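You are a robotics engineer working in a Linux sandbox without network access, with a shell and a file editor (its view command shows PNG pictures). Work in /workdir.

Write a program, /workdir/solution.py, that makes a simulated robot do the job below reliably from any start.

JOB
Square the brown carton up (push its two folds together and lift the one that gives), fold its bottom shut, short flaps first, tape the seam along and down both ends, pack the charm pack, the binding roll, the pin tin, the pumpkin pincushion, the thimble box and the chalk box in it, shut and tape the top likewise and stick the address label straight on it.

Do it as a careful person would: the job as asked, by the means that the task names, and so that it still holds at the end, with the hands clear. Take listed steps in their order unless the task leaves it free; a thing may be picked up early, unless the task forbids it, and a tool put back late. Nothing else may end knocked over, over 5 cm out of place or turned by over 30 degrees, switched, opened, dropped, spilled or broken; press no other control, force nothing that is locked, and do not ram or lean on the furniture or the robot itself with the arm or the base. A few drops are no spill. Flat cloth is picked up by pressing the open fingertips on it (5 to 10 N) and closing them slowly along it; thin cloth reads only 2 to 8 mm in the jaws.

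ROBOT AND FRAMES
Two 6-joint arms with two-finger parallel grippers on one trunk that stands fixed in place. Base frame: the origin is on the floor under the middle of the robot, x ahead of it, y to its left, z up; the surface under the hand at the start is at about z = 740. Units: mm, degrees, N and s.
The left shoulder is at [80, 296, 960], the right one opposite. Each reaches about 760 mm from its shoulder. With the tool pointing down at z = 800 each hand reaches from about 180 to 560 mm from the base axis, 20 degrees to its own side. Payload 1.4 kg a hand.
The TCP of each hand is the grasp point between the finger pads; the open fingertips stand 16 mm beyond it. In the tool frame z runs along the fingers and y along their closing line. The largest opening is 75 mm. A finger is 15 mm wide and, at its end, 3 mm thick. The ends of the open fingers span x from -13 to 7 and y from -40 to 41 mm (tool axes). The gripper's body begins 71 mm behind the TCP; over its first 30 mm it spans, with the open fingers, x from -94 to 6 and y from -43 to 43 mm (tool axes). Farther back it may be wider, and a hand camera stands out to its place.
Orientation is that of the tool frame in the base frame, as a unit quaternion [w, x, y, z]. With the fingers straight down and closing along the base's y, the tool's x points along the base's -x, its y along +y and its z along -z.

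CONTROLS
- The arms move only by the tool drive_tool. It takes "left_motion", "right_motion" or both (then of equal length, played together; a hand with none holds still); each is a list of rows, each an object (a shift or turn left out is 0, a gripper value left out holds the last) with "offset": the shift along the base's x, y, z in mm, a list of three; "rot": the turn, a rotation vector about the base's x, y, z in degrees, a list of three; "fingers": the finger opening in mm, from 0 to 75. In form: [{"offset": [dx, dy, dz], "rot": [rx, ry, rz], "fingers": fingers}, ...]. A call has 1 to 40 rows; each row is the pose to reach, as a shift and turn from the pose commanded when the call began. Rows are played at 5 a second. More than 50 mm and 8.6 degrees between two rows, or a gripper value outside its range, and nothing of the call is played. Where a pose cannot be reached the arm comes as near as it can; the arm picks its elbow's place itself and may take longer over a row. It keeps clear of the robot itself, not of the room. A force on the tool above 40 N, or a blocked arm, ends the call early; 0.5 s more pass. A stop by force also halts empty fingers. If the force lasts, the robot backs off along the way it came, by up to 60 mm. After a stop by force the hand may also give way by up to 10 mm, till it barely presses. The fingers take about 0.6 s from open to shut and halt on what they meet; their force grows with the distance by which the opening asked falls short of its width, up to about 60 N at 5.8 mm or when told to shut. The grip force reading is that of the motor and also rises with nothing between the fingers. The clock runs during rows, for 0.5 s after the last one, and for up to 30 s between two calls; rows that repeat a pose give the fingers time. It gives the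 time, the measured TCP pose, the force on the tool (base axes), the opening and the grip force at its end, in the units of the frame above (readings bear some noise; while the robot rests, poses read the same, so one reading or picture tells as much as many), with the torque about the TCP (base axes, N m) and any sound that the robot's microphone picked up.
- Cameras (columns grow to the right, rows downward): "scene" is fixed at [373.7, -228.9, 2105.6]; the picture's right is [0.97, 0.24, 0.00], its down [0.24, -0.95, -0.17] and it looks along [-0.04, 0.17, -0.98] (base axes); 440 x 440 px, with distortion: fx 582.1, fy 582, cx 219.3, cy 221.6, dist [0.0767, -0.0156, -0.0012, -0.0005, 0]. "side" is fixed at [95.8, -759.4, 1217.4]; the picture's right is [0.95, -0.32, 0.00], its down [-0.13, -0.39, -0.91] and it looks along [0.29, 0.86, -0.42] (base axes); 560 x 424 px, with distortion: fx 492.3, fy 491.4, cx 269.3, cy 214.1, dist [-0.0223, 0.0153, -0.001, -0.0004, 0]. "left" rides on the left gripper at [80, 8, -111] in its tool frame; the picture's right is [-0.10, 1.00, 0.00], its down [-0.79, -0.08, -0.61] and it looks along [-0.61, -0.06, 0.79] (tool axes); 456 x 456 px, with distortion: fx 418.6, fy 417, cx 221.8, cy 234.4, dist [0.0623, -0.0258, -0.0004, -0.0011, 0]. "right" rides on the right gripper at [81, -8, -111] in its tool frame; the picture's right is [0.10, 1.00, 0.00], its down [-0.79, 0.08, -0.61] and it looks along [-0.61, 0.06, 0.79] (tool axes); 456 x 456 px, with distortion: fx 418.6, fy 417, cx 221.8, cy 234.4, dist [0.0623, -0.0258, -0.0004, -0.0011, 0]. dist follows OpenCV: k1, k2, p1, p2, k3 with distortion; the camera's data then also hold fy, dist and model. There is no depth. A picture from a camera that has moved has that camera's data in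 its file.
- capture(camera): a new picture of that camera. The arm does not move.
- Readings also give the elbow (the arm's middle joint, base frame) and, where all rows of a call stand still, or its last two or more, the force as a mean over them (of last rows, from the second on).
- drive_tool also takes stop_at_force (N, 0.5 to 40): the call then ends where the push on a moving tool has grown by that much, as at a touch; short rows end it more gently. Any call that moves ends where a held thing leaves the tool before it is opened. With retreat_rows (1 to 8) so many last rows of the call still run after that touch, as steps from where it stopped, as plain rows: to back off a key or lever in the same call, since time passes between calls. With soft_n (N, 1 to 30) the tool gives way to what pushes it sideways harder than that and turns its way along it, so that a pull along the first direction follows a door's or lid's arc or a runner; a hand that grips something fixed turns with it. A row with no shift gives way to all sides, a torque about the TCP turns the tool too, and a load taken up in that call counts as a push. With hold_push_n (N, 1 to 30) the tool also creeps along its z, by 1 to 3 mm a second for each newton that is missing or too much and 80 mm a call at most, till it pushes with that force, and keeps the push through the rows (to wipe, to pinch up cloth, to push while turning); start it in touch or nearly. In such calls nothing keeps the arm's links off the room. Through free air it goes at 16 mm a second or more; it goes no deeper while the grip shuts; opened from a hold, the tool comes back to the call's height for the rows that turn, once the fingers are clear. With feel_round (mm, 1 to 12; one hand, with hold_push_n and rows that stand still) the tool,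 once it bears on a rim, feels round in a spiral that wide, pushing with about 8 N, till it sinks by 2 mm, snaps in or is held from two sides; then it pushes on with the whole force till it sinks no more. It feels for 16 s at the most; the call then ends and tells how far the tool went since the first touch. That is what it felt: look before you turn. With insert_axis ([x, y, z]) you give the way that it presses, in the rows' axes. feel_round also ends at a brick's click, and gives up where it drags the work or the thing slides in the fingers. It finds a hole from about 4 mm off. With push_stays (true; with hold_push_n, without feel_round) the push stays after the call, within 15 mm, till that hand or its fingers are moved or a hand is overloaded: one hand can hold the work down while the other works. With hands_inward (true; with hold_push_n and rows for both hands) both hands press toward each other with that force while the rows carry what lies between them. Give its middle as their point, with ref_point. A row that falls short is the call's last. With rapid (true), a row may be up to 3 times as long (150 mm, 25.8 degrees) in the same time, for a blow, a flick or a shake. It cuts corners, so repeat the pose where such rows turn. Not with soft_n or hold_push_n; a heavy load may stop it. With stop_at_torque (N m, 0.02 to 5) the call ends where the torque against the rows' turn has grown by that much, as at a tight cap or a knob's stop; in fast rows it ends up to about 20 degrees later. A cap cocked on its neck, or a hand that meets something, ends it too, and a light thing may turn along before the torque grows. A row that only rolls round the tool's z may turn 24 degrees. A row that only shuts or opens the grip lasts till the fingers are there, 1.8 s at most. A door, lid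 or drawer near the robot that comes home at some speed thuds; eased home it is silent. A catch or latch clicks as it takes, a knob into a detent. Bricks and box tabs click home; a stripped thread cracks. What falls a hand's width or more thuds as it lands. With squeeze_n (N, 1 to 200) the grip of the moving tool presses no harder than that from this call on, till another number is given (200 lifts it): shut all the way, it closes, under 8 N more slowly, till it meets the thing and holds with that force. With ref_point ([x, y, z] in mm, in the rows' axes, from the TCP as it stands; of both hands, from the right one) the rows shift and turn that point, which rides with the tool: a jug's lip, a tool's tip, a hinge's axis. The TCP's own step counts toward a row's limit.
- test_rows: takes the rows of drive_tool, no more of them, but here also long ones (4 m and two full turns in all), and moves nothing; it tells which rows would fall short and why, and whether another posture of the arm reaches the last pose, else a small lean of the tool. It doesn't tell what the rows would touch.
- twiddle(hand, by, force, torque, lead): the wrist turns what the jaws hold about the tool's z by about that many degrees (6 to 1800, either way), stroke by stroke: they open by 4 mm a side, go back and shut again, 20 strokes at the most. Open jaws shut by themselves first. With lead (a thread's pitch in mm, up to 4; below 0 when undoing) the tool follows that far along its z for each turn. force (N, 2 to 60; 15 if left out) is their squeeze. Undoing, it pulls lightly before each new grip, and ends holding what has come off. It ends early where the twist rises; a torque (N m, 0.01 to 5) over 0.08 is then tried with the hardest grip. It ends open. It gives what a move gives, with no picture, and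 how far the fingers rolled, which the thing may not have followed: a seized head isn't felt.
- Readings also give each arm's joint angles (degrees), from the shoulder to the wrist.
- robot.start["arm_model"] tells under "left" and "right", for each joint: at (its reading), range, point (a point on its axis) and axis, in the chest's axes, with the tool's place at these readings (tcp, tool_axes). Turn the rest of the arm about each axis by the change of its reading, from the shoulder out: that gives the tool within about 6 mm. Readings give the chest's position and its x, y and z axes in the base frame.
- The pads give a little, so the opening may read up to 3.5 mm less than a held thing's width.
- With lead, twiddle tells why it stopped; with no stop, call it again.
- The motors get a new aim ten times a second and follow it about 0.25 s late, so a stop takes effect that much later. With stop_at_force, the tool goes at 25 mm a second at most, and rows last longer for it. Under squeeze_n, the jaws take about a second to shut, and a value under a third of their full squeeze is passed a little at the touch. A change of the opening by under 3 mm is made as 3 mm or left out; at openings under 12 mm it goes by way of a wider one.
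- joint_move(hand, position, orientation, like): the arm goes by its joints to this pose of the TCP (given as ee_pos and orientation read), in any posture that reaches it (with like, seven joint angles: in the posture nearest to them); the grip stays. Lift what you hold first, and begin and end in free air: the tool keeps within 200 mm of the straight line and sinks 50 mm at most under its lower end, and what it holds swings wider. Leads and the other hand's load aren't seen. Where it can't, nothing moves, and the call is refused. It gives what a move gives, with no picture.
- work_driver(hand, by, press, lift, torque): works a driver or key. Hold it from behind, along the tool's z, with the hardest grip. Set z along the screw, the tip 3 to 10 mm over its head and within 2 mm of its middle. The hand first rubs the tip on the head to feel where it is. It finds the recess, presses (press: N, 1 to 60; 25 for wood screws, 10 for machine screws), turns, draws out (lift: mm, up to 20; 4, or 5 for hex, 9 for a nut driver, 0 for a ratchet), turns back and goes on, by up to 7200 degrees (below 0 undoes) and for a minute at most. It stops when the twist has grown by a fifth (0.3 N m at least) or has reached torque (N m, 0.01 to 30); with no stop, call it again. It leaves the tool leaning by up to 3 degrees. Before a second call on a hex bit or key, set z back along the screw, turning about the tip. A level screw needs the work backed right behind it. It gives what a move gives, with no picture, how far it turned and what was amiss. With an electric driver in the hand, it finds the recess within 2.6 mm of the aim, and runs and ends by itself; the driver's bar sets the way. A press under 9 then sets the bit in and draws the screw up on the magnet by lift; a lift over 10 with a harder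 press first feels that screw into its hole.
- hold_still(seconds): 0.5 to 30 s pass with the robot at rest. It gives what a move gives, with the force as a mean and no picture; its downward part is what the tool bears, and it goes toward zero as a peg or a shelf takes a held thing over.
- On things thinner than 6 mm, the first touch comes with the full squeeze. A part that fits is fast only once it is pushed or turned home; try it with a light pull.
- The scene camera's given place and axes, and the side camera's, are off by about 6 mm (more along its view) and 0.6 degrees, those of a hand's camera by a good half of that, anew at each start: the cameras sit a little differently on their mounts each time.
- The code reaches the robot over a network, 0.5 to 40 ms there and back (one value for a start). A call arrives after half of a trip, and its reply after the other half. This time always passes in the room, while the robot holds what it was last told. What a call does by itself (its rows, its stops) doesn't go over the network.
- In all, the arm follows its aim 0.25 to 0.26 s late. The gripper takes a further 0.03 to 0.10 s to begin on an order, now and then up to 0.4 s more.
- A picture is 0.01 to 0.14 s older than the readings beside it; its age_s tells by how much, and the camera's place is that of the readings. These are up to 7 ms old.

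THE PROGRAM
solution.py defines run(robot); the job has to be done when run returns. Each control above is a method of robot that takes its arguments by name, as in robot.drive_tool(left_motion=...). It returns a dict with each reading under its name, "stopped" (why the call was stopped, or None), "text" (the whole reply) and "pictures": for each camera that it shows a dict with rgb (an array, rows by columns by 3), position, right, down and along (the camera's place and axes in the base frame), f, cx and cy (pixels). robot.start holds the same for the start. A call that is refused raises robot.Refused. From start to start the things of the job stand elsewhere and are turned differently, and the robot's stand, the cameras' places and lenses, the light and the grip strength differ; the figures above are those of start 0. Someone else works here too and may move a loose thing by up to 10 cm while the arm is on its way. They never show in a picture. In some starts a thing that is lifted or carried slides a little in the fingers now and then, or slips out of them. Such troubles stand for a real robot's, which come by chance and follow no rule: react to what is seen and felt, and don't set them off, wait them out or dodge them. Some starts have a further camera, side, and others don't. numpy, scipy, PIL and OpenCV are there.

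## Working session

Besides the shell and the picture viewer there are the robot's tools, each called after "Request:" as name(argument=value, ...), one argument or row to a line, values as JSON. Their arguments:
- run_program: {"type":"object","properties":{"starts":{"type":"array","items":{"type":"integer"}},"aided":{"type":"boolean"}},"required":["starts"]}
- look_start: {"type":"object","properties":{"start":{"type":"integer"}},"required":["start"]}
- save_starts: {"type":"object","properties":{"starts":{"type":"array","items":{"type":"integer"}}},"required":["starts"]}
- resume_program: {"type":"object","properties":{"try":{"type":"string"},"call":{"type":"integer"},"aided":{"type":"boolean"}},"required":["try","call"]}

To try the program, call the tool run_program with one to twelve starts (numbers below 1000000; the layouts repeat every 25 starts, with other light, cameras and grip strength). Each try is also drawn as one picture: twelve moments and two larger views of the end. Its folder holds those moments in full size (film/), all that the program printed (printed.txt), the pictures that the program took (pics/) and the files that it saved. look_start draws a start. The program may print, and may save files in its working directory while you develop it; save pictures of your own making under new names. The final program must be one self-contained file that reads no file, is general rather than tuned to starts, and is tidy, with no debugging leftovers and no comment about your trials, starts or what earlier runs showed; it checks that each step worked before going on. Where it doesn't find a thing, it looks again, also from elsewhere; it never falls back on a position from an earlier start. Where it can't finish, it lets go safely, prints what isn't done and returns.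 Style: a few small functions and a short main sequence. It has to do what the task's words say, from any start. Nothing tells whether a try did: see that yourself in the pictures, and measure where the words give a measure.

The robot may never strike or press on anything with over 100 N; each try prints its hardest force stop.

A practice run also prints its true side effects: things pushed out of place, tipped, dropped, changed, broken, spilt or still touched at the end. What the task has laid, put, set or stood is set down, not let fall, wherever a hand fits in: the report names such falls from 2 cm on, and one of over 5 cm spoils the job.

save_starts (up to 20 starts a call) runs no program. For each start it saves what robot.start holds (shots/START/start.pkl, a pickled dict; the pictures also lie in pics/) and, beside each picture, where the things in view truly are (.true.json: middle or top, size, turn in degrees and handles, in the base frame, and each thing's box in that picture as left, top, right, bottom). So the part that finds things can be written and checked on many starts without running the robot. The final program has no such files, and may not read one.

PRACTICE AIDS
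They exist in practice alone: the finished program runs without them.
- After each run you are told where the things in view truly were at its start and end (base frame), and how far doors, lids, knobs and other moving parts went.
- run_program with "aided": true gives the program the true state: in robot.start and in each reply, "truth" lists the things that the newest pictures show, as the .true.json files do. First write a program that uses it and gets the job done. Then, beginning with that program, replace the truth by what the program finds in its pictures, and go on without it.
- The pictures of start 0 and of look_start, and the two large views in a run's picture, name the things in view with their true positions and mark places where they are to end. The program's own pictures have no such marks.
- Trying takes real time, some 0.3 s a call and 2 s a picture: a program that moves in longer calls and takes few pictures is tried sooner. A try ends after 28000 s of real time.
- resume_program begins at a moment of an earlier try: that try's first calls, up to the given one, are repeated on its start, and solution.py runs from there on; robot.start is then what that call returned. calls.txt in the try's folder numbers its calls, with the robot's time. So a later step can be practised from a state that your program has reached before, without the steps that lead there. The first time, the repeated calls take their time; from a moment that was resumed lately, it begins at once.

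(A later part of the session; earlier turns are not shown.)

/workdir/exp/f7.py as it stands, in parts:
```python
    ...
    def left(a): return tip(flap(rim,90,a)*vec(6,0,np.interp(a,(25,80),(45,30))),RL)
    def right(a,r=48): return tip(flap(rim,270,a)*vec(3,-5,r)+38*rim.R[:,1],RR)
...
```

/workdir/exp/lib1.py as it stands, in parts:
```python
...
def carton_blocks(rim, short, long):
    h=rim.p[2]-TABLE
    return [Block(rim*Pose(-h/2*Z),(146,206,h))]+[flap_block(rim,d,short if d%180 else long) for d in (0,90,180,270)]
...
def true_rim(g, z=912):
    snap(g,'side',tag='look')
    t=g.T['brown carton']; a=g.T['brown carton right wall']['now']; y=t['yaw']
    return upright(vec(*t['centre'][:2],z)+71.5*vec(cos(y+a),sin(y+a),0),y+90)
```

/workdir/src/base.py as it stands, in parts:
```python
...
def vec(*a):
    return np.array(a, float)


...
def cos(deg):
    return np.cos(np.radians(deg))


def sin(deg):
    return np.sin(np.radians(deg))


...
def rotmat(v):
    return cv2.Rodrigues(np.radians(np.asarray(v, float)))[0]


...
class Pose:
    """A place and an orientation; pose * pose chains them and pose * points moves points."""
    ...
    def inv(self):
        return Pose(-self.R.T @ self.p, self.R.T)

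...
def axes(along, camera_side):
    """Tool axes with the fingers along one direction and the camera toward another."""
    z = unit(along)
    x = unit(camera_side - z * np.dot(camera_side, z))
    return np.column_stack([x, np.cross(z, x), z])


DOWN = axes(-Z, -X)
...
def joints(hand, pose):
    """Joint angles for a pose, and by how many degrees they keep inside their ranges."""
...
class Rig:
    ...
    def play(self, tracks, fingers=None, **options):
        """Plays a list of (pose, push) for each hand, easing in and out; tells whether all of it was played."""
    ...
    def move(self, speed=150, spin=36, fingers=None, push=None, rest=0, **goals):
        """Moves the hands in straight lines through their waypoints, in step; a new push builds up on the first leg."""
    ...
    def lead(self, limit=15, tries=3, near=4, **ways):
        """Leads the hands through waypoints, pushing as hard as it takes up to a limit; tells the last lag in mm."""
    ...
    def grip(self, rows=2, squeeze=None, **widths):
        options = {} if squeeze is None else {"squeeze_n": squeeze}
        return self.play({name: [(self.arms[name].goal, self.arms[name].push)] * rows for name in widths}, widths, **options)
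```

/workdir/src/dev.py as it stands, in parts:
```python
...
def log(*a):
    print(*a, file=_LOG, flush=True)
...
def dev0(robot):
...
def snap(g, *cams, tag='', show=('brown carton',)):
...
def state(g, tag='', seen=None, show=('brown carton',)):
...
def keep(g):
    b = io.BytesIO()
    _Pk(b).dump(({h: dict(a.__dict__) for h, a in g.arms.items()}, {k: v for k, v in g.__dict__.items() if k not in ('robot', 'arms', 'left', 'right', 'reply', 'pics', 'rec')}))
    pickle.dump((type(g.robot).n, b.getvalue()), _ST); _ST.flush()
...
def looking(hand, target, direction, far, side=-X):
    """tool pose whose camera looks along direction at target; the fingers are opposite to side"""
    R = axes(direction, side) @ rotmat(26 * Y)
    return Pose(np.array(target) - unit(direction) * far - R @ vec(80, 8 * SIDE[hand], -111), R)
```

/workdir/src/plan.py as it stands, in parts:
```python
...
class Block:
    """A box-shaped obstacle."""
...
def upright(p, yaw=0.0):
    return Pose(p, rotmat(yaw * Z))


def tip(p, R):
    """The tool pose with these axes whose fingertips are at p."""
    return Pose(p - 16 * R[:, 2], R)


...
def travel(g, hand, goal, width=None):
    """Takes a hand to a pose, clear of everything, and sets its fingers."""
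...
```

```bash
cd /workdir; cat > exp/t5.py <<'E'
ROLLER=vec(141,-50,0)
def run(robot):
    g = dev0(robot)
    gun0 = upright((382,-363,769),10); gun1=upright((400,-380,769),62)
    nat = Pose((-75,-17,0), DOWN); rev=Pose((-52,-17,0),axes(-Z,X))
    g.right.point=vec(0,0,16)
    travel(g,'right',gun0*nat+70*Z,55)
    g.move(right=gun0*nat+2*Z, speed=100); g.grip(rows=4,right=0,squeeze=200); state(g,'gripped')
    g.right.load=(4.3, nat.inv()*vec(20,-5,0))
    g.move(right=[gun0*nat+25*Z,gun1*nat+25*Z,gun1*nat+2*Z], speed=80); g.right.load=(0,0*Z); g.move(right=gun1*nat+2*Z)
    g.grip(right=55); g.move(right=gun1*nat+90*Z); snap(g,'side',tag='turned',show=('tape gun',))
    log([k for k in g.T])
    t=[v for k,v in g.T.items() if 'tape' in k][0]; gun1=upright(t['centre'],t['yaw'])
    g.things['gun']=[Block(gun1,(310,130,58))]
    travel(g,'right',gun1*rev+80*Z,55); del g.things['gun']
    g.move(right=gun1*rev+2*Z, speed=100); g.grip(rows=4,right=0); state(g,'gripped')
    g.right.load=(4.3, rev.inv()*vec(20,-5,0))
    g.move(right=gun1*rev+80*Z, speed=80); snap(g,'side','right',tag='lifted',show=('tape gun',))
    B=[(u,-17,0,18) for u in(-140,-110)]+[(34,10,0,60),(100,-30,0,32),(135,-42,0,28)]
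    g.right.held=np.array([[*(rev.inv()*vec(*b[:3])),b[3]] for b in B])
    rim=true_rim(g); g.rim=rim
    g.things['carton']=carton_blocks(rim,90,80)
    def gun(s,z,th):
        R=rim.R@np.column_stack([(0,sin(th),-cos(th)),(0,-cos(th),-sin(th)),(-1,0,0)])
        return Pose(rim*vec(0,s,z)-R@ROLLER,R)*rev
    for a in((-140,-30,0),(-114,-30,0),(-100,13,0),(0,13,0),(40,13,-20),(100,13,-45),(114,-50,-50)): log(a,joints('right',gun(*a)))
    travel(g,'right',gun(-150,0,0)); snap(g,'side','right',tag='ready',show=('tape gun',))
    keep(g)
E
./mk exp/lib1.py exp/t5.py @039:148
```

```text
runs/039_start0
```

Request:
resume_program(
  try="039_start0",
  call=148,
  aided=true,
)

```text
start 0: the program ran to its end; ended at 330 s after 18 calls; force stops 0; side effects: order carton back bottom is still touched; order carton front bottom is still touched; order gun is still touched; picture: runs/040_start0/film.png
truly, at the start (base frame, mm): brown carton middle [348.0, -25.0, 742.0], turned -90.0 degrees; charm pack middle [253.0, 155.0, 752.0], turned -90.0 degrees; brown carton inside top [303.0, -25.0, 813.0], turned -90.0 degrees; binding roll middle [266.0, 282.0, 759.0], turned 173.0 degrees; pin tin middle [343.0, 155.0, 750.0], turned -90.0 degrees; pumpkin pincushion middle [458.0, 222.0, 756.0], turned -61.0 degrees; thimble box middle [541.0, 300.0, 756.0], turned -100.0 degrees; chalk box middle [433.0, 312.0, 750.0], turned -172.0 degrees; address label middle [531.0, 205.0, 815.0], turned -90.0 degrees; brown carton left bottom flap middle [266.0, 5.0, 748.0], turned to 0.0 degrees (shut 90.0, open 0.0); brown carton front bottom flap middle [262.0, -25.0, 742.0], turned to 0.0 degrees (shut 90.0, open 0.0); brown carton left wall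 middle [348.0, 5.0, 748.0], turned to 2.0 degrees (shut 90.0, open 0.0); brown carton back bottom flap middle [262.0, -165.0, 751.0], turned to 0.0 degrees (shut 90.0, open 0.0); brown carton left top flap middle [430.0, 5.0, 748.0], turned to 0.0 degrees (shut 90.0, open 0.0); brown carton back wall middle [348.0, -165.0, 751.0], turned to 178.0 degrees (shut 90.0, open 0.0); brown carton front top flap middle [434.0, -25.0, 742.0], turned to 0.0 degrees (shut 90.0, open 0.0)
truly, at the end (base frame, mm): brown carton middle [292.0, -105.0, 861.0], turned -69.0 degrees; charm pack middle [253.0, 161.0, 752.0], turned -90.0 degrees; brown carton inside top [359.0, -79.0, 906.0], turned -69.0 degrees; binding roll middle [266.0, 282.0, 759.0], turned 173.0 degrees; pin tin middle [343.0, 155.0, 750.0], turned -90.0 degrees; pumpkin pincushion middle [458.0, 222.0, 756.0], turned -61.0 degrees; thimble box middle [541.0, 300.0, 756.0], turned -100.0 degrees; chalk box middle [433.0, 312.0, 750.0], turned -172.0 degrees; address label middle [531.0, 205.0, 815.0], turned -90.0 degrees; brown carton left bottom flap middle [335.0, -17.0, 909.0], turned to 89.4 degrees (shut 90.0, open 0.0); brown carton left wall middle [322.0, 16.0, 861.0], turned to 89.7 degrees (shut 90.0, open 0.0); red tape gun middle [432.0, -264.0, 1054.0], turned 22.0 degrees; brown carton back bottom flap middle [394.0, -66.0, 921.0], turned to 75.1 degrees (shut 90.0, open 0.0); brown carton front bottom flap middle [326.0, -92.0, 915.0], turned to 85.2 degrees (shut 90.0, open 0.0); brown carton back wall middle [426.0, -53.0, 861.0], turned to 90.3 degrees (shut 90.0, open 0.0); brown carton right bottom flap middle [384.0, -141.0, 909.0], turned to 89.3 degrees (shut 90.0, open 0.0)
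truly, parts that move: brown carton left bottom flap turns from 90 (shut) to 0 (open) degrees: 0 at the start, 0 to 94.3 on the way, 89.4 at the end; brown carton front bottom flap turns from 90 (shut) to 0 (open) degrees: 0 at the start, -1.5 to 90.3 on the way, 85.2 at the end; brown carton left wall turns from 90 (shut) to 0 (open) degrees: 2 at the start, 2 to 90.8 on the way, 89.7 at the end; brown carton back bottom flap turns from 90 (shut) to 0 (open) degrees: 0 at the start, 0 to 75.1 on the way, 75.1 at the end; brown carton left top flap turns from 90 (shut) to 0 (open) degrees: 0 at the start, 0 to 0 on the way, 0 at the end; brown carton back wall turns from 90 (shut) to 0 (open) degrees: 178 at the start, 89.2 to 178 on the way, 90.3 at the end; brown carton front top flap turns from 90 (shut) to 0 (open) degrees: 0 at the start, -0.3 to 2.8 on the way, 0.1 at the end; brown carton right bottom flap turns from 90 (shut) to 0 (open) degrees: 88.5 at the start, 85.7 to 90 on the way, 89.3 at the end
```

```bash
cd /workdir; ./lg; ./crop '*[et]' 20 0 424 424 .8 3 3
```

```text
runs/040_start0/
#151 gripped l [330 -6 934] e[5 -5 9] F[1 -1 12] w75 | r [312 -394 773] e[1 -1 2] F[-1 1 0] w22 carton[ 293 -105  861] y-69 t90 FB=84
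#156 turned l [331 -6 933] e[5 -5 8] F[2 -2 11] w75 | r [380 -454 856] e[0 0 -3] F[0 -1 0] w55 BB=74
['brown carton', 'charm pack', 'brown carton inside', 'binding roll', 'pin tin', 'pumpkin pincushion', 'thimble box', 'chalk box', 'address label', 'brown carton right wall', 'brown carton left wall', 'brown carton right bottom flap', 'brown carton left bottom flap', 'brown carton back wall', 'red tape gun', 'brown carton back bottom flap', 'brown carton front bottom flap', 'brown carton left top flap', 'brown carton right top flap', 'brown carton back top flap', 'brown carton front top flap', 'swift arm']
#159 gripped l [330 -6 933] e[5 -5 8] F[0 -2 12] w75 | r [393 -437 774] e[0 0 2] F[-1 -1 1] w22 carton[ 292 -105  861] y-69 t90
#162 lifted l [330 -5 933] e[5 -4 8] F[1 -2 13] w75 | r [392 -436 848] e[0 1 -2] F[0 0 -4] w22 FB=85
#163 look l [330 -5 933] e[5 -4 8] F[1 -2 13] w75 | r [392 -436 848] e[0 1 -2] F[0 0 -4] w22 carton[ 292 -105  861] y-69 t90
(-140, -30, 0) (array([ -0.3, -29.6, 149.6, -30. ,  68.7,   0. ]), np.float64(25.38438593205055))
(-114, -30, 0) (array([  6.8, -32. , 150.7, -28.6,  75.8,   0. ]), np.float64(24.31772827409071))
(-100, 13, 0) (array([ 10.8, -34.9, 142. , -17.1,  79.8,   0. ]), np.float64(33.0383581688416))
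(0, 13, 0) (array([ 39.8, -32.8, 141.1, -18.3, 108.8,   0. ]), np.float64(33.92171376059525))
(40, 13, -20) (array([ 65.5, -15.7, 132.1, -26.4, 134.5, -20. ]), np.float64(42.92606682572139))
(100, 13, -45) (array([ 81.8,  14.7, 112.3, -37. , 150.8, -45. ]), np.float64(27.22113283610514))
(114, -50, -50) (array([ 83.8,  28.2, 112.9, -51.1, 152.8, -50. ]), np.float64(25.212658174947904))
#166 ready l [330 -6 933] e[5 -4 8] F[1 -2 11] w75 | r [425 -249 1109] e[0 2 4] F[-1 0 -4] w22 BB=75
```

View /workdir/v/a.png

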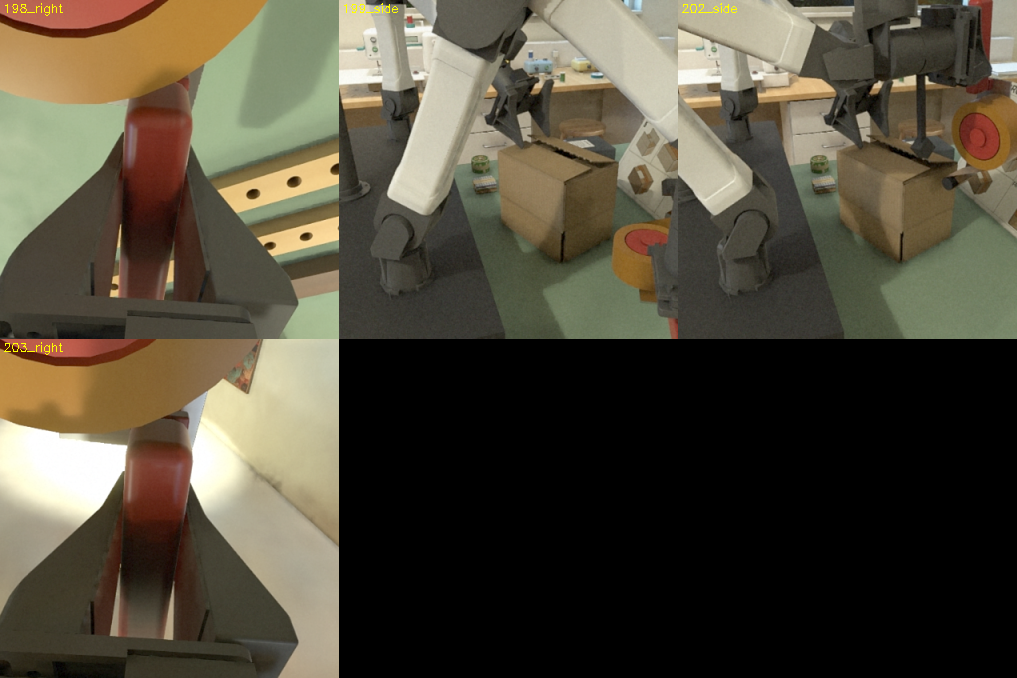

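```bash
cd /workdir; cat >> exp/lib1.py <<'E'
ROLLER=vec(141,-50,0); REV=Pose((-52,-17,0),axes(-Z,X))
def gun_at(rim,s,z,th,x=0):
    R=rim.R@np.column_stack([(0,sin(th),-cos(th)),(0,-cos(th),-sin(th)),(-1,0,0)])
    return Pose(rim*vec(x,s,z)-R@ROLLER,R)*REV
E
cat > exp/t6.py <<'E'
def run(robot):
    g = dev0(robot); rim=g.rim; T=rim.R[:,1]; r=g.right
    def st(tag,pic=0):
        (snap(g,'side',tag=tag) if pic else state(g,tag)); log('    roller',rim.inv()*(r.pose*r.point),'left',rim.inv()*(g.left.pose*g.left.point),r.push@rim.R)
    R=rim.R@rotmat(-90*Z)@rotmat(-50*Y)@DOWN
    g.grip(left=28)
    g.lead(left=[tip(rim*vec(0,75,3),R)],limit=18,near=2); st('flat',1)
    r.point=REV.inv()*ROLLER
    g.move(right=[gun_at(rim,-140,-55,-5)],speed=80); g.lead(right=[gun_at(rim,-122,-55,-5)],near=2); st('near',1)
    b=r.push.copy()
    g.move(right=gun_at(rim,-115,-55,-5),push=dict(right=b+3*T)); st('press',1)
    for z in(-35,-10):
        g.move(right=gun_at(rim,-115,z,-5),push=dict(right=b+3*T),speed=40); st('z%d'%z)
    g.play(dict(right=[(gun_at(rim,-102-13*cos(a),13*sin(a),-5),b+3*T*cos(a)-8*Z*sin(a)) for a in np.linspace(0,90,7)])); st('corner',1)
    for s in(-70,-30,10):
        g.move(right=gun_at(rim,s,13,-5),push=dict(right=b-10*Z),speed=40); st('s%d'%s,1)
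    keep(g)
E
./mk exp/lib1.py exp/t6.py @040:166
```

```text
runs/040_start0
```

Request:
resume_program(
  try="040_start0",
  call=166,
  aided=true,
)

```text
start 0: the program ran to its end; ended at 353 s after 20 calls; force stops 0; side effects: order carton back bottom is still touched; order carton front bottom is still touched; order gun is still touched; picture: runs/041_start0/film.png
truly, at the start (base frame, mm): brown carton middle [348.0, -25.0, 742.0], turned -90.0 degrees; charm pack middle [253.0, 155.0, 752.0], turned -90.0 degrees; brown carton inside top [303.0, -25.0, 813.0], turned -90.0 degrees; binding roll middle [266.0, 282.0, 759.0], turned 173.0 degrees; pin tin middle [343.0, 155.0, 750.0], turned -90.0 degrees; pumpkin pincushion middle [458.0, 222.0, 756.0], turned -61.0 degrees; thimble box middle [541.0, 300.0, 756.0], turned -100.0 degrees; chalk box middle [433.0, 312.0, 750.0], turned -172.0 degrees; address label middle [531.0, 205.0, 815.0], turned -90.0 degrees; brown carton left bottom flap middle [266.0, 5.0, 748.0], turned to 0.0 degrees (shut 90.0, open 0.0); brown carton front bottom flap middle [262.0, -25.0, 742.0], turned to 0.0 degrees (shut 90.0, open 0.0); brown carton left wall middle [348.0, 5.0, 748.0], turned to 2.0 degrees (shut 90.0, open 0.0); brown carton back bottom flap middle [262.0, -165.0, 751.0], turned to 0.0 degrees (shut 90.0, open 0.0); brown carton left top flap middle [430.0, 5.0, 748.0], turned to 0.0 degrees (shut 90.0, open 0.0); brown carton back wall middle [348.0, -165.0, 751.0], turned to 178.0 degrees (shut 90.0, open 0.0); brown carton front top flap middle [434.0, -25.0, 742.0], turned to 0.0 degrees (shut 90.0, open 0.0)
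truly, at the end (base frame, mm): brown carton middle [288.0, -90.0, 870.0], turned -69.0 degrees; charm pack middle [253.0, 161.0, 752.0], turned -90.0 degrees; brown carton inside top [353.0, -60.0, 914.0], turned -69.0 degrees; binding roll middle [266.0, 282.0, 759.0], turned 173.0 degrees; pin tin middle [343.0, 155.0, 750.0], turned -90.0 degrees; pumpkin pincushion middle [458.0, 222.0, 756.0], turned -61.0 degrees; thimble box middle [541.0, 300.0, 756.0], turned -100.0 degrees; chalk box middle [433.0, 312.0, 750.0], turned -172.0 degrees; address label middle [531.0, 205.0, 815.0], turned -90.0 degrees; brown carton left bottom flap middle [329.0, 1.0, 910.0], turned to 90.0 degrees (shut 90.0, open 0.0); brown carton back bottom flap middle [387.0, -47.0, 921.0], turned to 89.0 degrees (shut 90.0, open 0.0); brown carton front bottom flap middle [320.0, -73.0, 920.0], turned to 90.3 degrees (shut 90.0, open 0.0); brown carton left wall middle [318.0, 30.0, 860.0], turned to 89.5 degrees (shut 90.0, open 0.0); red tape gun middle [356.0, -187.0, 999.0], turned -110.0 degrees; brown carton back wall middle [422.0, -39.0, 870.0], turned to 90.5 degrees (shut 90.0, open 0.0); brown carton right bottom flap middle [378.0, -122.0, 923.0], turned to 90.0 degrees (shut 90.0, open 0.0)
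truly, parts that move: brown carton left bottom flap turns from 90 (shut) to 0 (open) degrees: 0 at the start, 0 to 90 on the way, 90 at the end; brown carton front bottom flap turns from 90 (shut) to 0 (open) degrees: 0 at the start, 0 to 90.3 on the way, 90.3 at the end; brown carton left wall turns from 90 (shut) to 0 (open) degrees: 2 at the start, 2 to 89.7 on the way, 89.5 at the end; brown carton back bottom flap turns from 90 (shut) to 0 (open) degrees: 0 at the start, 0 to 89.2 on the way, 89 at the end; brown carton left top flap turns from 90 (shut) to 0 (open) degrees: 0 at the start, 0 to 0 on the way, 0 at the end; brown carton back wall turns from 90 (shut) to 0 (open) degrees: 178 at the start, 90.3 to 178 on the way, 90.5 at the end; brown carton front top flap turns from 90 (shut) to 0 (open) degrees: 0 at the start, 0 to 0 on the way, 0 at the end; brown carton right bottom flap turns from 90 (shut) to 0 (open) degrees: 89.2 at the start, 89.2 to 90 on the way, 90 at the end
```

```bash
cd /workdir; ./lg; ./crop '*side' 200 90 260 260 1.3 4 1
```

```text
runs/041_start0/
#171 flat l [329 0 928] e[2 -1 3] F[0 0 16] w28 | r [425 -250 1110] e[0 1 5] F[-1 -1 -4] w22 carton[ 290 -106  861] y-69 t90 BB=89 FB=90 LB=90 RB=90
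    roller [  16.8 -182.2  198.3] left [ 1.4 72.9  6.1] [0. 0. 0.]
#174 near l [329 0 928] e[2 -2 3] F[0 0 14] w28 | r [409 -209 1052] e[1 0 -1] F[2 0 -4] w22 
    roller [  -0.2 -121.9  -55.5] left [ 1.2 72.9  6.1] [ 0.4 -0.1 -0.8]
#176 press l [329 0 928] e[2 -2 3] F[0 0 15] w28 | r [406 -201 1053] e[0 1 0] F[0 -3 -4] w22 carton[ 291 -105  861] y-69 t90
    roller [   0.3 -112.3  -54.4] left [ 1.2 72.9  6.1] [ 0.4  2.9 -0.8]
#177 z-35 l [329 0 928] e[2 -2 3] F[-1 0 15] w28 | r [405 -201 1066] e[-1 1 -6] F[2 -4 -5] w22 carton[ 291 -105  862] y-69 t90
    roller [  -3.7 -112.3  -40.8] left [ 1.2 72.9  6.1] [ 0.4  2.9 -0.8]
#178 z-10 l [329 0 928] e[2 -2 3] F[0 0 14] w28 | r [405 -200 1091] e[-1 2 -6] F[1 -2 -5] w22 
    roller [  -3.9 -111.8  -16.2] left [ 1.3 72.8  6.3] [ 0.4  2.9 -0.8]
#180 corner l [329 0 928] e[2 -1 3] F[0 0 14] w28 | r [391 -201 1044] e[-11 -11 -77] F[1 -1 -3] w22 carton[ 291 -105  861] y-69 t90
    roller [ -62.2 -113.6  -57.9] left [ 1.3 72.9  6.1] [ 0.4 -0.1 -8.8]
#182 s-70 l [329 0 928] e[2 -1 3] F[1 0 15] w28 | r [377 -186 1025] e[-13 -26 -95] F[2 -1 -2] w22 carton[ 290 -104  861] y-69 t90
    roller [ -83.9 -110.2  -72.5] left [ 1.3 72.9  6.1] [  0.4  -0.1 -10.8]
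#184 s-30 l [330 0 929] e[2 -2 4] F[0 0 16] w28 | r [369 -169 1032] e[-6 -46 -88] F[0 -8 -2] w22 carton[289 -99 865] y-69 t90
    roller [ -82.8 -104.5  -64.9] left [ 1.3 72.5  7. ] [  0.4  -0.1 -10.8]
#186 s10 l [330 0 931] e[2 -1 6] F[-2 2 16] w28 | r [362 -146 1042] e[0 -60 -79] F[2 -9 -1] w22 carton[288 -90 870] y-69 t90
    roller [-78.6 -97.4 -54.4] left [ 1.6 73.1  8.8] [  0.4  -0.1 -10.8]
```

View /workdir/v/a.png

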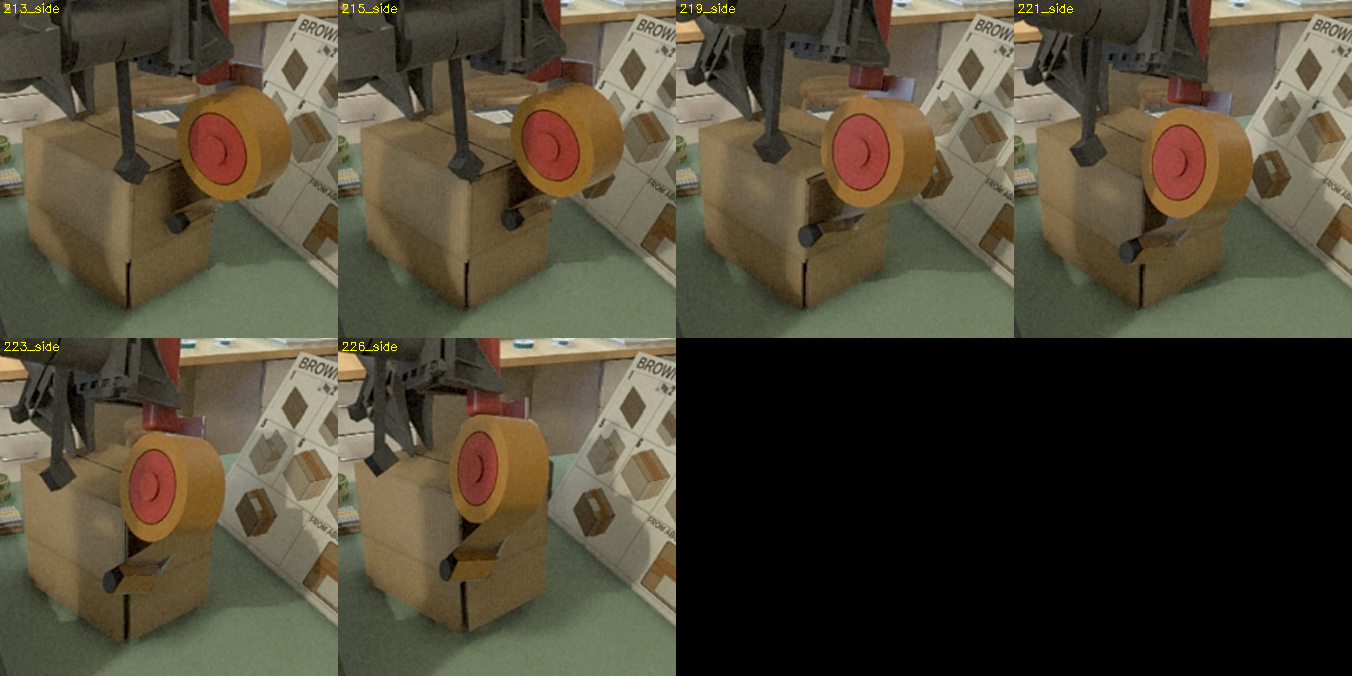

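```bash
cd /workdir; cat > exp/t7.py <<'E'
def run(robot):
    g = dev0(robot); rim=g.rim; T=rim.R[:,1]; r=g.right
    def st(tag,pic=0):
        (snap(g,'side',tag=tag) if pic else state(g,tag)); log('    roller',rim.inv()*(r.pose*r.point),r.push@rim.R)
    g.move(right=[gun_at(rim,-135,-50,-5),gun_at(rim,-135,40,-5),gun_at(rim,-80,40,0),gun_at(rim,-80,14,0)],speed=100); st('over')
    g.move(right=gun_at(rim,-80,13,0),push=dict(right=-10*Z),rest=4); st('press',1)
    for s in(-50,-20):
        g.move(right=gun_at(rim,s,13,0),push=dict(right=-10*Z),speed=40); st('s%d'%s,1)
    g.move(right=gun_at(rim,-20,13,0)); g.move(right=gun_at(rim,-20,50,0),speed=40); st('up',1)
    g.move(right=[gun_at(rim,-60,50,48),gun_at(rim,-60,13,48)],speed=60)
    g.move(right=gun_at(rim,-60,13,48),push=dict(right=-6*Z),rest=4); st('flat',1)
    g.move(right=gun_at(rim,-20,13,20),push=dict(right=-6*Z),speed=40); st('drawn',1)
    g.move(right=gun_at(rim,-20,13,20)); g.move(right=gun_at(rim,-20,50,20),speed=40); st('up',1)
    keep(g)
E
./mk exp/lib1.py exp/t7.py @041:174
```

```text
runs/041_start0
```

Request:
resume_program(
  try="041_start0",
  call=174,
  aided=true,
)

```text
start 0: the program ran to its end; ended at 367 s after 18 calls; force stops 0; side effects: order carton front bottom is still touched; order gun is still touched; picture: runs/042_start0/film.png
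truly, at the start (base frame, mm): brown carton middle [348.0, -25.0, 742.0], turned -90.0 degrees; charm pack middle [253.0, 155.0, 752.0], turned -90.0 degrees; brown carton inside top [303.0, -25.0, 813.0], turned -90.0 degrees; binding roll middle [266.0, 282.0, 759.0], turned 173.0 degrees; pin tin middle [343.0, 155.0, 750.0], turned -90.0 degrees; pumpkin pincushion middle [458.0, 222.0, 756.0], turned -61.0 degrees; thimble box middle [541.0, 300.0, 756.0], turned -100.0 degrees; chalk box middle [433.0, 312.0, 750.0], turned -172.0 degrees; address label middle [531.0, 205.0, 815.0], turned -90.0 degrees; brown carton left bottom flap middle [266.0, 5.0, 748.0], turned to 0.0 degrees (shut 90.0, open 0.0); brown carton front bottom flap middle [262.0, -25.0, 742.0], turned to 0.0 degrees (shut 90.0, open 0.0); brown carton left wall middle [348.0, 5.0, 748.0], turned to 2.0 degrees (shut 90.0, open 0.0); brown carton back bottom flap middle [262.0, -165.0, 751.0], turned to 0.0 degrees (shut 90.0, open 0.0); brown carton left top flap middle [430.0, 5.0, 748.0], turned to 0.0 degrees (shut 90.0, open 0.0); brown carton back wall middle [348.0, -165.0, 751.0], turned to 178.0 degrees (shut 90.0, open 0.0); brown carton front top flap middle [434.0, -25.0, 742.0], turned to 0.0 degrees (shut 90.0, open 0.0)
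truly, at the end (base frame, mm): brown carton middle [292.0, -105.0, 861.0], turned -69.0 degrees; charm pack middle [253.0, 161.0, 752.0], turned -90.0 degrees; brown carton inside top [359.0, -79.0, 906.0], turned -69.0 degrees; binding roll middle [266.0, 282.0, 759.0], turned 173.0 degrees; pin tin middle [343.0, 155.0, 750.0], turned -90.0 degrees; pumpkin pincushion middle [458.0, 222.0, 756.0], turned -61.0 degrees; thimble box middle [541.0, 300.0, 756.0], turned -100.0 degrees; chalk box middle [433.0, 312.0, 750.0], turned -172.0 degrees; address label middle [531.0, 205.0, 815.0], turned -90.0 degrees; brown carton left bottom flap middle [335.0, -17.0, 908.0], turned to 90.0 degrees (shut 90.0, open 0.0); brown carton left wall middle [322.0, 16.0, 861.0], turned to 89.7 degrees (shut 90.0, open 0.0); red tape gun middle [399.0, -187.0, 1076.0], turned 105.0 degrees; brown carton back bottom flap middle [393.0, -66.0, 912.0], turned to 89.8 degrees (shut 90.0, open 0.0); brown carton front bottom flap middle [325.0, -92.0, 912.0], turned to 90.4 degrees (shut 90.0, open 0.0); brown carton back wall middle [426.0, -53.0, 861.0], turned to 90.3 degrees (shut 90.0, open 0.0); brown carton right bottom flap middle [383.0, -140.0, 908.0], turned to 90.0 degrees (shut 90.0, open 0.0)
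truly, parts that move: brown carton left bottom flap turns from 90 (shut) to 0 (open) degrees: 0 at the start, 0 to 90 on the way, 90 at the end; brown carton front bottom flap turns from 90 (shut) to 0 (open) degrees: 0 at the start, 0 to 90.4 on the way, 90.4 at the end; brown carton left wall turns from 90 (shut) to 0 (open) degrees: 2 at the start, 2 to 89.7 on the way, 89.7 at the end; brown carton back bottom flap turns from 90 (shut) to 0 (open) degrees: 0 at the start, 0 to 89.8 on the way, 89.8 at the end; brown carton left top flap turns from 90 (shut) to 0 (open) degrees: 0 at the start, 0 to 0 on the way, 0 at the end; brown carton back wall turns from 90 (shut) to 0 (open) degrees: 178 at the start, 90.3 to 178 on the way, 90.3 at the end; brown carton front top flap turns from 90 (shut) to 0 (open) degrees: 0 at the start, 0 to 0 on the way, 0 at the end; brown carton right bottom flap turns from 90 (shut) to 0 (open) degrees: 89.3 at the start, 89.3 to 90 on the way, 90 at the end
```

```bash
cd /workdir; ./lg; ./crop '*side' 200 80 240 240 1.4 4 1
```

```text
runs/042_start0/
#175 over l [329 0 928] e[1 -1 3] F[1 0 15] w28 | r [399 -185 1125] e[0 1 6] F[0 0 -3] w22 
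    roller [  1.6 -79.3  19.8] [0. 0. 0.]
  #176 drive_tool None ['heard: rip']
#177 press l [329 0 928] e[1 -1 3] F[0 0 15] w28 | r [400 -184 1120] e[0 1 2] F[0 0 8] w22 carton[ 292 -105  861] y-69 t90
    roller [  0.9 -79.2  14.7] [  0.   0. -10.]
  #178 drive_tool None ['heard: rip']
#179 s-50 l [329 0 928] e[1 -1 3] F[0 0 16] w28 | r [391 -163 1120] e[2 -6 2] F[0 -1 5] w22 
    roller [  2.1 -60.9  14.4] [  0.   0. -10.]
  #180 drive_tool None ['heard: rip']
#181 s-20 l [329 0 928] e[1 -1 3] F[0 0 16] w28 | r [381 -136 1119] e[3 -6 1] F[1 -2 5] w22 
    roller [  2.6 -31.5  13.6] [  0.   0. -10.]
#184 up l [329 0 928] e[1 -1 3] F[1 -1 14] w28 | r [378 -130 1158] e[0 0 3] F[-1 0 -7] w22 
    roller [  2.1 -19.5  52.7] [0. 0. 0.]
  #186 drive_tool None ['heard: rip, snap']
#187 flat l [329 0 928] e[1 -1 3] F[-1 0 15] w28 | r [441 -291 1034] e[1 -1 4] F[1 -1 4] w22 
    roller [  1.7 -61.7  16.2] [ 0.  0. -6.]
  #188 drive_tool None ['heard: rip, rip']
#189 drawn l [329 0 928] e[1 -1 3] F[0 0 14] w28 | r [404 -193 1097] e[3 -4 2] F[1 0 1] w22 
    roller [  6.2 -24.7  15.3] [ 0.  0. -6.]
#192 up l [329 0 928] e[1 -1 3] F[0 0 15] w28 | r [401 -189 1134] e[0 0 2] F[1 0 -4] w22 
    roller [  1.8 -19.   52.4] [0. 0. 0.]
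```

View /workdir/v/a.png

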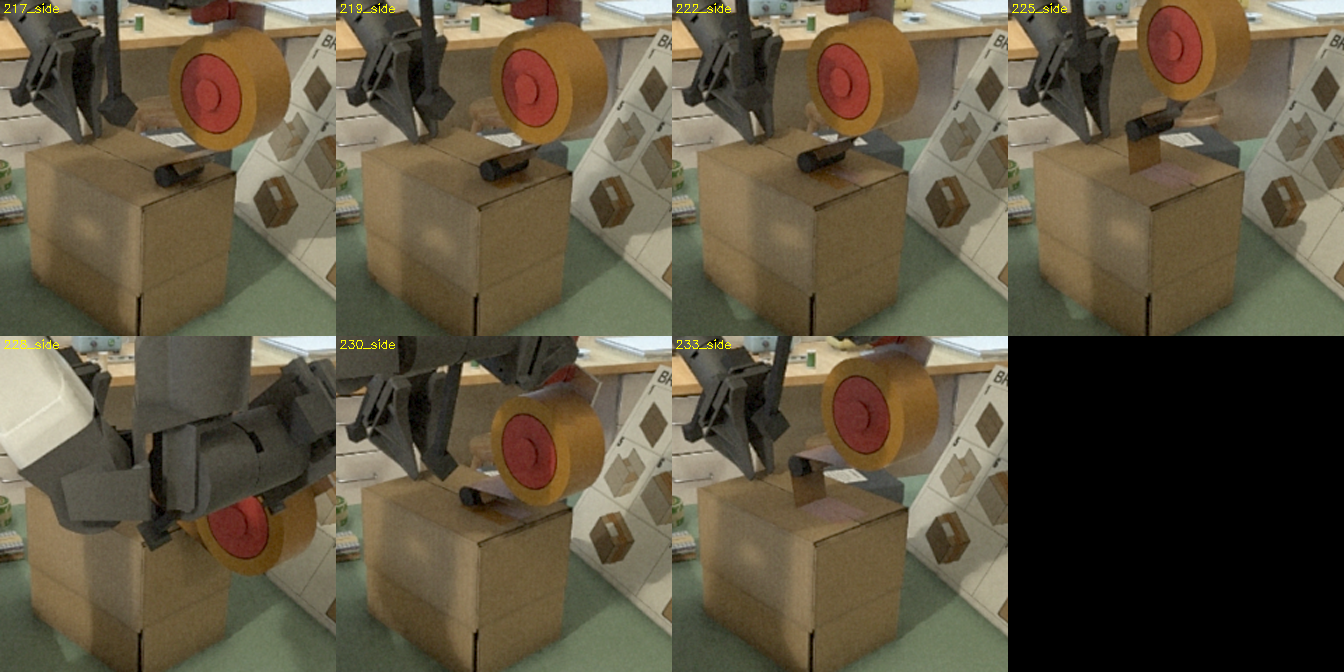

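```bash
cd /workdir
cat > exp/t8.py <<'E'
def run(robot):
    g = dev0(robot); rim=g.rim; T=rim.R[:,1]; r=g.right
    def st(tag,pic=0):
        (snap(g,'side',tag=tag) if pic else 0); log(tag,'roller',rim.inv()*(r.pose*r.point),r.push@rim.R,r.force@rim.R)
    ok=False
    for th in(0,25,45):
        g.move(right=[gun_at(rim,-120,-55,th)],speed=60)
        for f in(1.5,3,4.5,6):
            g.move(right=gun_at(rim,-113,-55,th),push=dict(right=f*T),rest=2); ok='rip' in g.reply['text'].replace('grip',''); st('th%d f%.1f'%(th,f))
            if ok: break
        if ok: break
    st('stuck',1)
    for z in(-20,10):
        g.move(right=gun_at(rim,-113,z,th),push=dict(right=4*T+1*Z),speed=40); st('z%d'%z)
    g.move(right=gun_at(rim,-95,18,th),push=dict(right=2*T),speed=40); st('corner',1)
    g.move(right=gun_at(rim,-90,14,th),push=dict(right=2*T-8*Z),speed=40)
    g.move(right=gun_at(rim,10,14,0),push=dict(right=2*T-8*Z),speed=40); st('mid',1)
    g.move(left=g.left.goal); g.move(left=[g.left.goal+30*Z]); st('free',1)
    g.things={}; travel(g,'left',Pose((230,480,990),DOWN))
    g.move(right=gun_at(rim,90,14,-55),push=dict(right=2*T-8*Z),speed=40,spin=20); st('end',1)
    g.move(right=gun_at(rim,102,14,-55),push=dict(right=2*T-2*Z),speed=40); st('edge')
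    g.play(dict(right=[(gun_at(rim,103+13*sin(a),13*cos(a),-55),2*T*cos(a)-2*Z) for a in np.linspace(0,90,7)])); st('corner',1)
    g.move(right=gun_at(rim,110,-55,-55),push=dict(right=-2*Z),speed=40); st('down',1)
    for th in(-45,-35,-25,-15):
        g.move(right=gun_at(rim,116,-60,th),push=dict(right=-2*Z),speed=40); ok='snap' in g.reply['text']; st('cut%d'%th)
        if ok: break
    g.move(right=[gun_at(rim,150,-60,th),gun_at(rim,150,50,th)],speed=60); st('off',1)
    g.move(right=[gun_at(rim,-220,50,0)],speed=100); snap(g,'side','scene')
    rim=true_rim(g)
    travel(g,'left',looking('left',rim*vec(0,100,-20),-T-.8*Z+.4*X,260,-Z)); snap(g,'left')
    keep(g)
E
./mk exp/lib1.py exp/t8.py @041:174
```

```text
runs/041_start0
```

Request:
resume_program(
  try="041_start0",
  call=174,
  aided=true,
)

```text
start 0: the program ran to its end; ended at 417 s after 44 calls; force stops 0; side effects: order gun is still touched; picture: runs/043_start0/film.png
truly, at the start (base frame, mm): brown carton middle [348.0, -25.0, 742.0], turned -90.0 degrees; charm pack middle [253.0, 155.0, 752.0], turned -90.0 degrees; brown carton inside top [303.0, -25.0, 813.0], turned -90.0 degrees; binding roll middle [266.0, 282.0, 759.0], turned 173.0 degrees; pin tin middle [343.0, 155.0, 750.0], turned -90.0 degrees; pumpkin pincushion middle [458.0, 222.0, 756.0], turned -61.0 degrees; thimble box middle [541.0, 300.0, 756.0], turned -100.0 degrees; chalk box middle [433.0, 312.0, 750.0], turned -172.0 degrees; address label middle [531.0, 205.0, 815.0], turned -90.0 degrees; brown carton left bottom flap middle [266.0, 5.0, 748.0], turned to 0.0 degrees (shut 90.0, open 0.0); brown carton front bottom flap middle [262.0, -25.0, 742.0], turned to 0.0 degrees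 (shut 90.0, open 0.0); brown carton left wall middle [348.0, 5.0, 748.0], turned to 2.0 degrees (shut 90.0, open 0.0); brown carton back bottom flap middle [262.0, -165.0, 751.0], turned to 0.0 degrees (shut 90.0, open 0.0); brown carton left top flap middle [430.0, 5.0, 748.0], turned to 0.0 degrees (shut 90.0, open 0.0); brown carton back wall middle [348.0, -165.0, 751.0], turned to 178.0 degrees (shut 90.0, open 0.0); brown carton front top flap middle [434.0, -25.0, 742.0], turned to 0.0 degrees (shut 90.0, open 0.0)
truly, at the end (base frame, mm): brown carton middle [296.0, -113.0, 861.0], turned -68.0 degrees; charm pack middle [253.0, 161.0, 752.0], turned -90.0 degrees; brown carton inside top [363.0, -86.0, 906.0], turned -68.0 degrees; binding roll middle [266.0, 282.0, 759.0], turned 173.0 degrees; pin tin middle [343.0, 155.0, 750.0], turned -90.0 degrees; pumpkin pincushion middle [458.0, 222.0, 756.0], turned -61.0 degrees; thimble box middle [541.0, 300.0, 756.0], turned -100.0 degrees; chalk box middle [433.0, 312.0, 750.0], turned -172.0 degrees; address label middle [531.0, 205.0, 815.0], turned -90.0 degrees; red tape gun middle [454.0, -330.0, 1099.0], turned 27.0 degrees; brown carton left bottom flap middle [338.0, -25.0, 908.0], turned to 90.0 degrees (shut 90.0, open 0.0); brown carton left wall middle [324.0, 8.0, 861.0], turned to 89.6 degrees (shut 90.0, open 0.0); brown carton front bottom flap middle [329.0, -100.0, 912.0], turned to 90.3 degrees (shut 90.0, open 0.0); brown carton back bottom flap middle [397.0, -73.0, 912.0], turned to 90.0 degrees (shut 90.0, open 0.0); brown carton left top flap middle [325.0, 7.0, 779.0], turned to 1.2 degrees (shut 90.0, open 0.0); brown carton back wall middle [430.0, -60.0, 861.0], turned to 90.4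 degrees (shut 90.0, open 0.0)
truly, parts that move: brown carton left bottom flap turns from 90 (shut) to 0 (open) degrees: 0 at the start, 0 to 90 on the way, 90 at the end; brown carton front bottom flap turns from 90 (shut) to 0 (open) degrees: 0 at the start, 0 to 90.4 on the way, 90.3 at the end; brown carton left wall turns from 90 (shut) to 0 (open) degrees: 2 at the start, 2 to 89.7 on the way, 89.6 at the end; brown carton back bottom flap turns from 90 (shut) to 0 (open) degrees: 0 at the start, 0 to 90 on the way, 90 at the end; brown carton left top flap turns from 90 (shut) to 0 (open) degrees: 0 at the start, 0 to 1.2 on the way, 1.2 at the end; brown carton back wall turns from 90 (shut) to 0 (open) degrees: 178 at the start, 90.3 to 178 on the way, 90.4 at the end; brown carton front top flap turns from 90 (shut) to 0 (open) degrees: 0 at the start, 0 to 0 on the way, 0 at the end; brown carton right bottom flap turns from 90 (shut) to 0 (open) degrees: 90 at the start, 90 to 90 on the way, 90 at the end
```

```bash
cd /workdir; ./lg | cut -c1-170; ./crop '*side' 180 80 260 260 1.2 4 1
```

```text
runs/043_start0/
th0 f1.5 roller [   2.7 -113.7  -52.6] [-0.   1.5  0. ] [-0.7 -2.6 -3.7]
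th0 f3.0 roller [   2.1 -112.5  -52.2] [-0.  3.  0.] [ 0.4 -2.5 -4.9]
th0 f4.5 roller [   2.4 -110.9  -51.8] [-0.   4.5  0. ] [ 0.2 -4.7 -4.3]
th0 f6.0 roller [   3.7 -107.1  -49.7] [-0.  6.  0.] [ 0.8 -5.4 -3.1]
th25 f1.5 roller [   2.6 -113.7  -51.6] [-0.   1.5  0. ] [-0.3 -2.  -4.1]
th25 f3.0 roller [   1.6 -112.5  -51. ] [-0.  3.  0.] [ 0.5 -3.3 -4.7]
th25 f4.5 roller [   1.9 -110.7  -49.3] [-0.   4.5  0. ] [-0.5 -4.9 -2.9]
th25 f6.0 roller [   0.5 -108.2  -49.2] [-0.  6.  0.] [ 0.3 -6.1 -3.5]
th45 f1.5 roller [  -1.  -114.   -53.1] [-0.   1.5  0. ] [-0.1 -1.9 -4.6]
th45 f3.0 roller [  -0.2 -113.1  -52.2] [-0.  3.  0.] [ 0.4 -3.2 -3.5]
th45 f4.5 roller [  -0.8 -112.2  -51.7] [-0.   4.5  0. ] [-0.4 -4.6 -4.3]
th45 f6.0 roller [  -3.5 -107.8  -50.9] [-0.  6.  0.] [-0.1 -6.6 -3.6]
#190 stuck l [329 0 929] e[2 -1 4] F[-1 1 15] w28 | r [455 -330 975] e[-2 5 4] F[2 -6 -4] w22 carton[ 289 -101  865] y-68 t90
stuck roller [  -3.5 -107.8  -50.9] [-0.  6.  0.] [-0.1 -6.6 -3.6]
  #191 drive_tool None ['heard: rip']
z-20 roller [  -2.9 -106.   -15.5] [-0.  4.  1.] [-0.8 -3.3 -4.9]
  #192 drive_tool None ['heard: rip']
z10 roller [-15.1 -86.6  22.1] [-0.  4.  1.] [-0.4 -0.2 -4.4]
#194 corner l [328 1 928] e[1 -1 3] F[-1 0 15] w28 | r [445 -307 1043] e[-5 11 0] F[1 -1 -4] w22 carton[ 291 -105  861] y-68 t90
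corner roller [-10.2 -79.4  24.1] [-0.  2.  0.] [ 0.1 -1.3 -4.4]
  #195 drive_tool None ['heard: rip']
  #196 drive_tool None ['heard: rip, rip, rip']
#197 mid l [328 1 928] e[1 -1 2] F[0 0 15] w28 | r [364 -94 1118] e[-3 8 -1] F[1 -1 3] w22 BB=90
mid roller [ 0.1 27.5 14.9] [-0.  2. -8.] [ 0.3 -1.   3.4]
#200 free l [327 1 953] e[-1 -1 -3] F[0 0 -1] w28 | r [364 -94 1118] e[-3 8 -1] F[1 -1 3] w22 
free roller [-0.1 27.8 15. ] [-0.  2. -8.] [ 0.2 -1.6  2.9]
  #202 drive_tool None ['heard: rip']
#203 end l [230 480 989] e[0 0 -1] F[0 1 0] w28 | r [264 161 1087] e[-12 27 23] F[-2 1 2] w22 carton[274 -55 889] y-68 t90
end roller [ 23.1 158.1   9. ] [-0.  2. -8.] [-1.1  1.3  2.1]
edge roller [  6.3 127.9   3. ] [-0.  2. -2.] [ 1.7  2.  -3.8]
#206 corner l [230 480 989] e[0 0 -1] F[1 1 -1] w28 | r [267 159 1049] e[0 0 -1] F[0 1 -4] w22 carton[ 294 -107  861] y-68 t90
corner roller [  0.4 122.8  -7. ] [ 0.  0. -2.] [ 0.7  1.  -3.5]
#208 down l [230 480 989] e[0 0 -1] F[1 1 1] w28 | r [268 153 994] e[-2 0 -1] F[-1 -4 -3] w22 
down roller [ -0.8 116.6 -61.8] [ 0.  0. -2.] [-2.3 -3.2 -3.2]
cut-45 roller [ -3.3 119.8 -68.5] [ 0.  0. -2.] [-0.4 -0.  -4.3]
  #210 drive_tool None ['heard: snap']
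cut-35 roller [ -0.8 120.  -66.1] [ 0.  0. -2.] [ 0.9  1.  -5.1]
#212 off l [230 480 989] e[0 0 -1] F[0 0 0] w28 | r [276 138 1138] e[1 0 -1] F[0 3 -5] w22 carton[ 296 -113  861] y-68 t90
off roller [ -0.2 151.2  47.9] [0. 0. 0.] [ 1.6  2.9 -4.6]
#215  l [230 480 989] e[0 0 -1] F[0 0 0] w28 | r [450 -315 1156] e[0 1 1] F[-2 1 -3] w22 RW=89
#216 look l [230 480 989] e[0 0 -1] F[0 0 0] w28 | r [450 -315 1156] e[0 1 1] F[-2 1 -3] w22 
#218  l [261 73 979] e[0 1 -1] F[0 1 -1] w28 | r [450 -315 1156] e[0 1 1] F[-1 -1 -4] w22 LW=89
```

View /workdir/v/a.png

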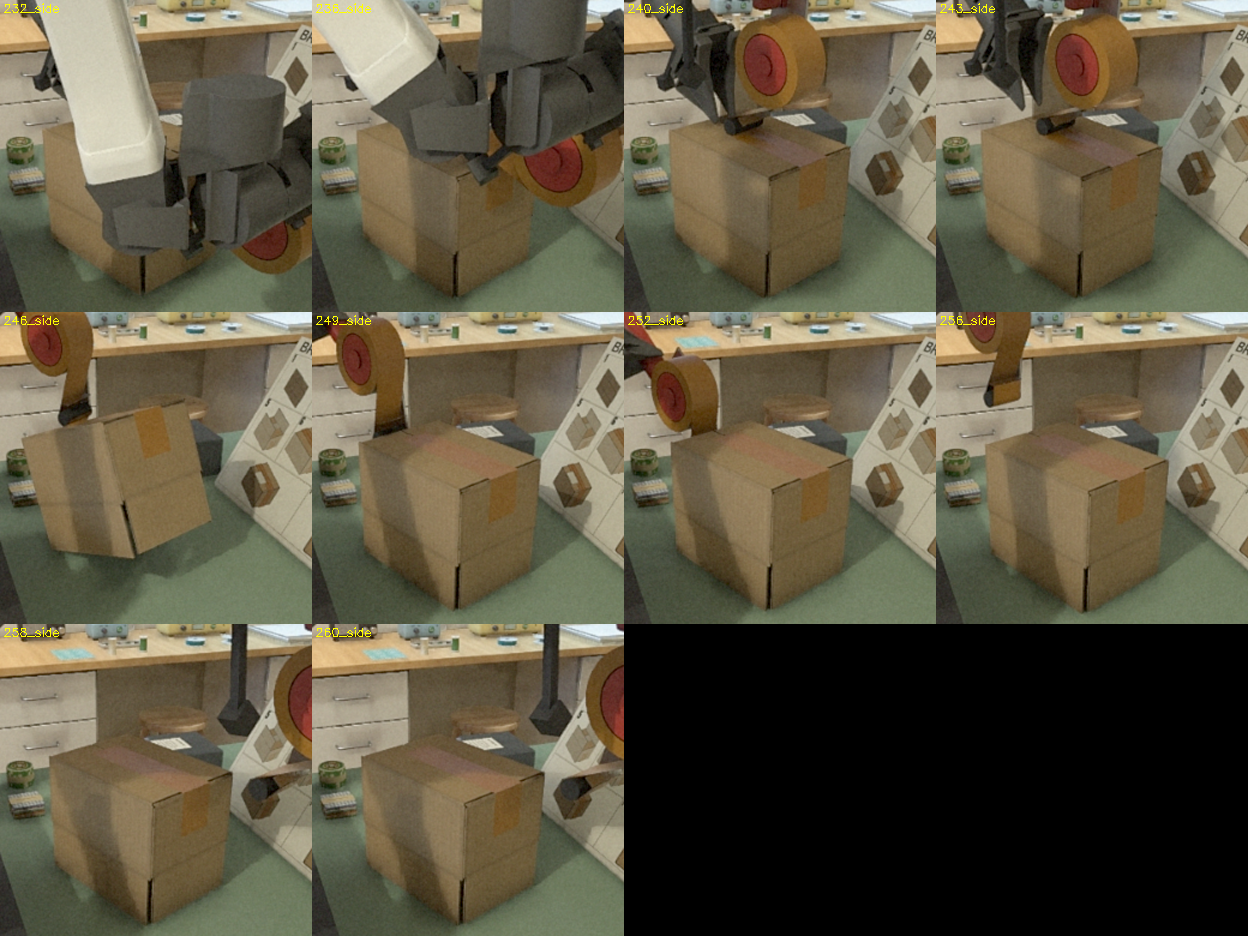

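```bash
cd /workdir; ls runs/043*/pics | tail -4; ./crop '*left' 0 0 456 456 1.3 1 1; python - <<'E'
import cv2
i=cv2.imread('/workdir/v/a.png'); print(i.shape); cv2.imwrite('/workdir/v/a.png',i[-593:])
E
```

```text
260_side.json
260_side.png
262_left.json
262_left.png
(936, 1248, 3)Traceback (most recent call last):
  File "/workdir/./crop", line 11, in <module>
    cv2.imwrite('v/a.png',np.vstack([np.hstack(o[i:i+c]) for i in range(0,len(o),c)]))
                          ~~~~~~~~~^^^^^^^^^^^^^^^^^^^^^^^^^^^^^^^^^^^^^^^^^^^^^^^^^^
    return _nx.concatenate(arrs, 0, dtype=dtype, casting=casting)
           ~~~~~~~~~~~~~~~^^^^^^^^^^^^^^^^^^^^^^^^^^^^^^^^^^^^^^^
ValueError: need at least one array to concatenate
```

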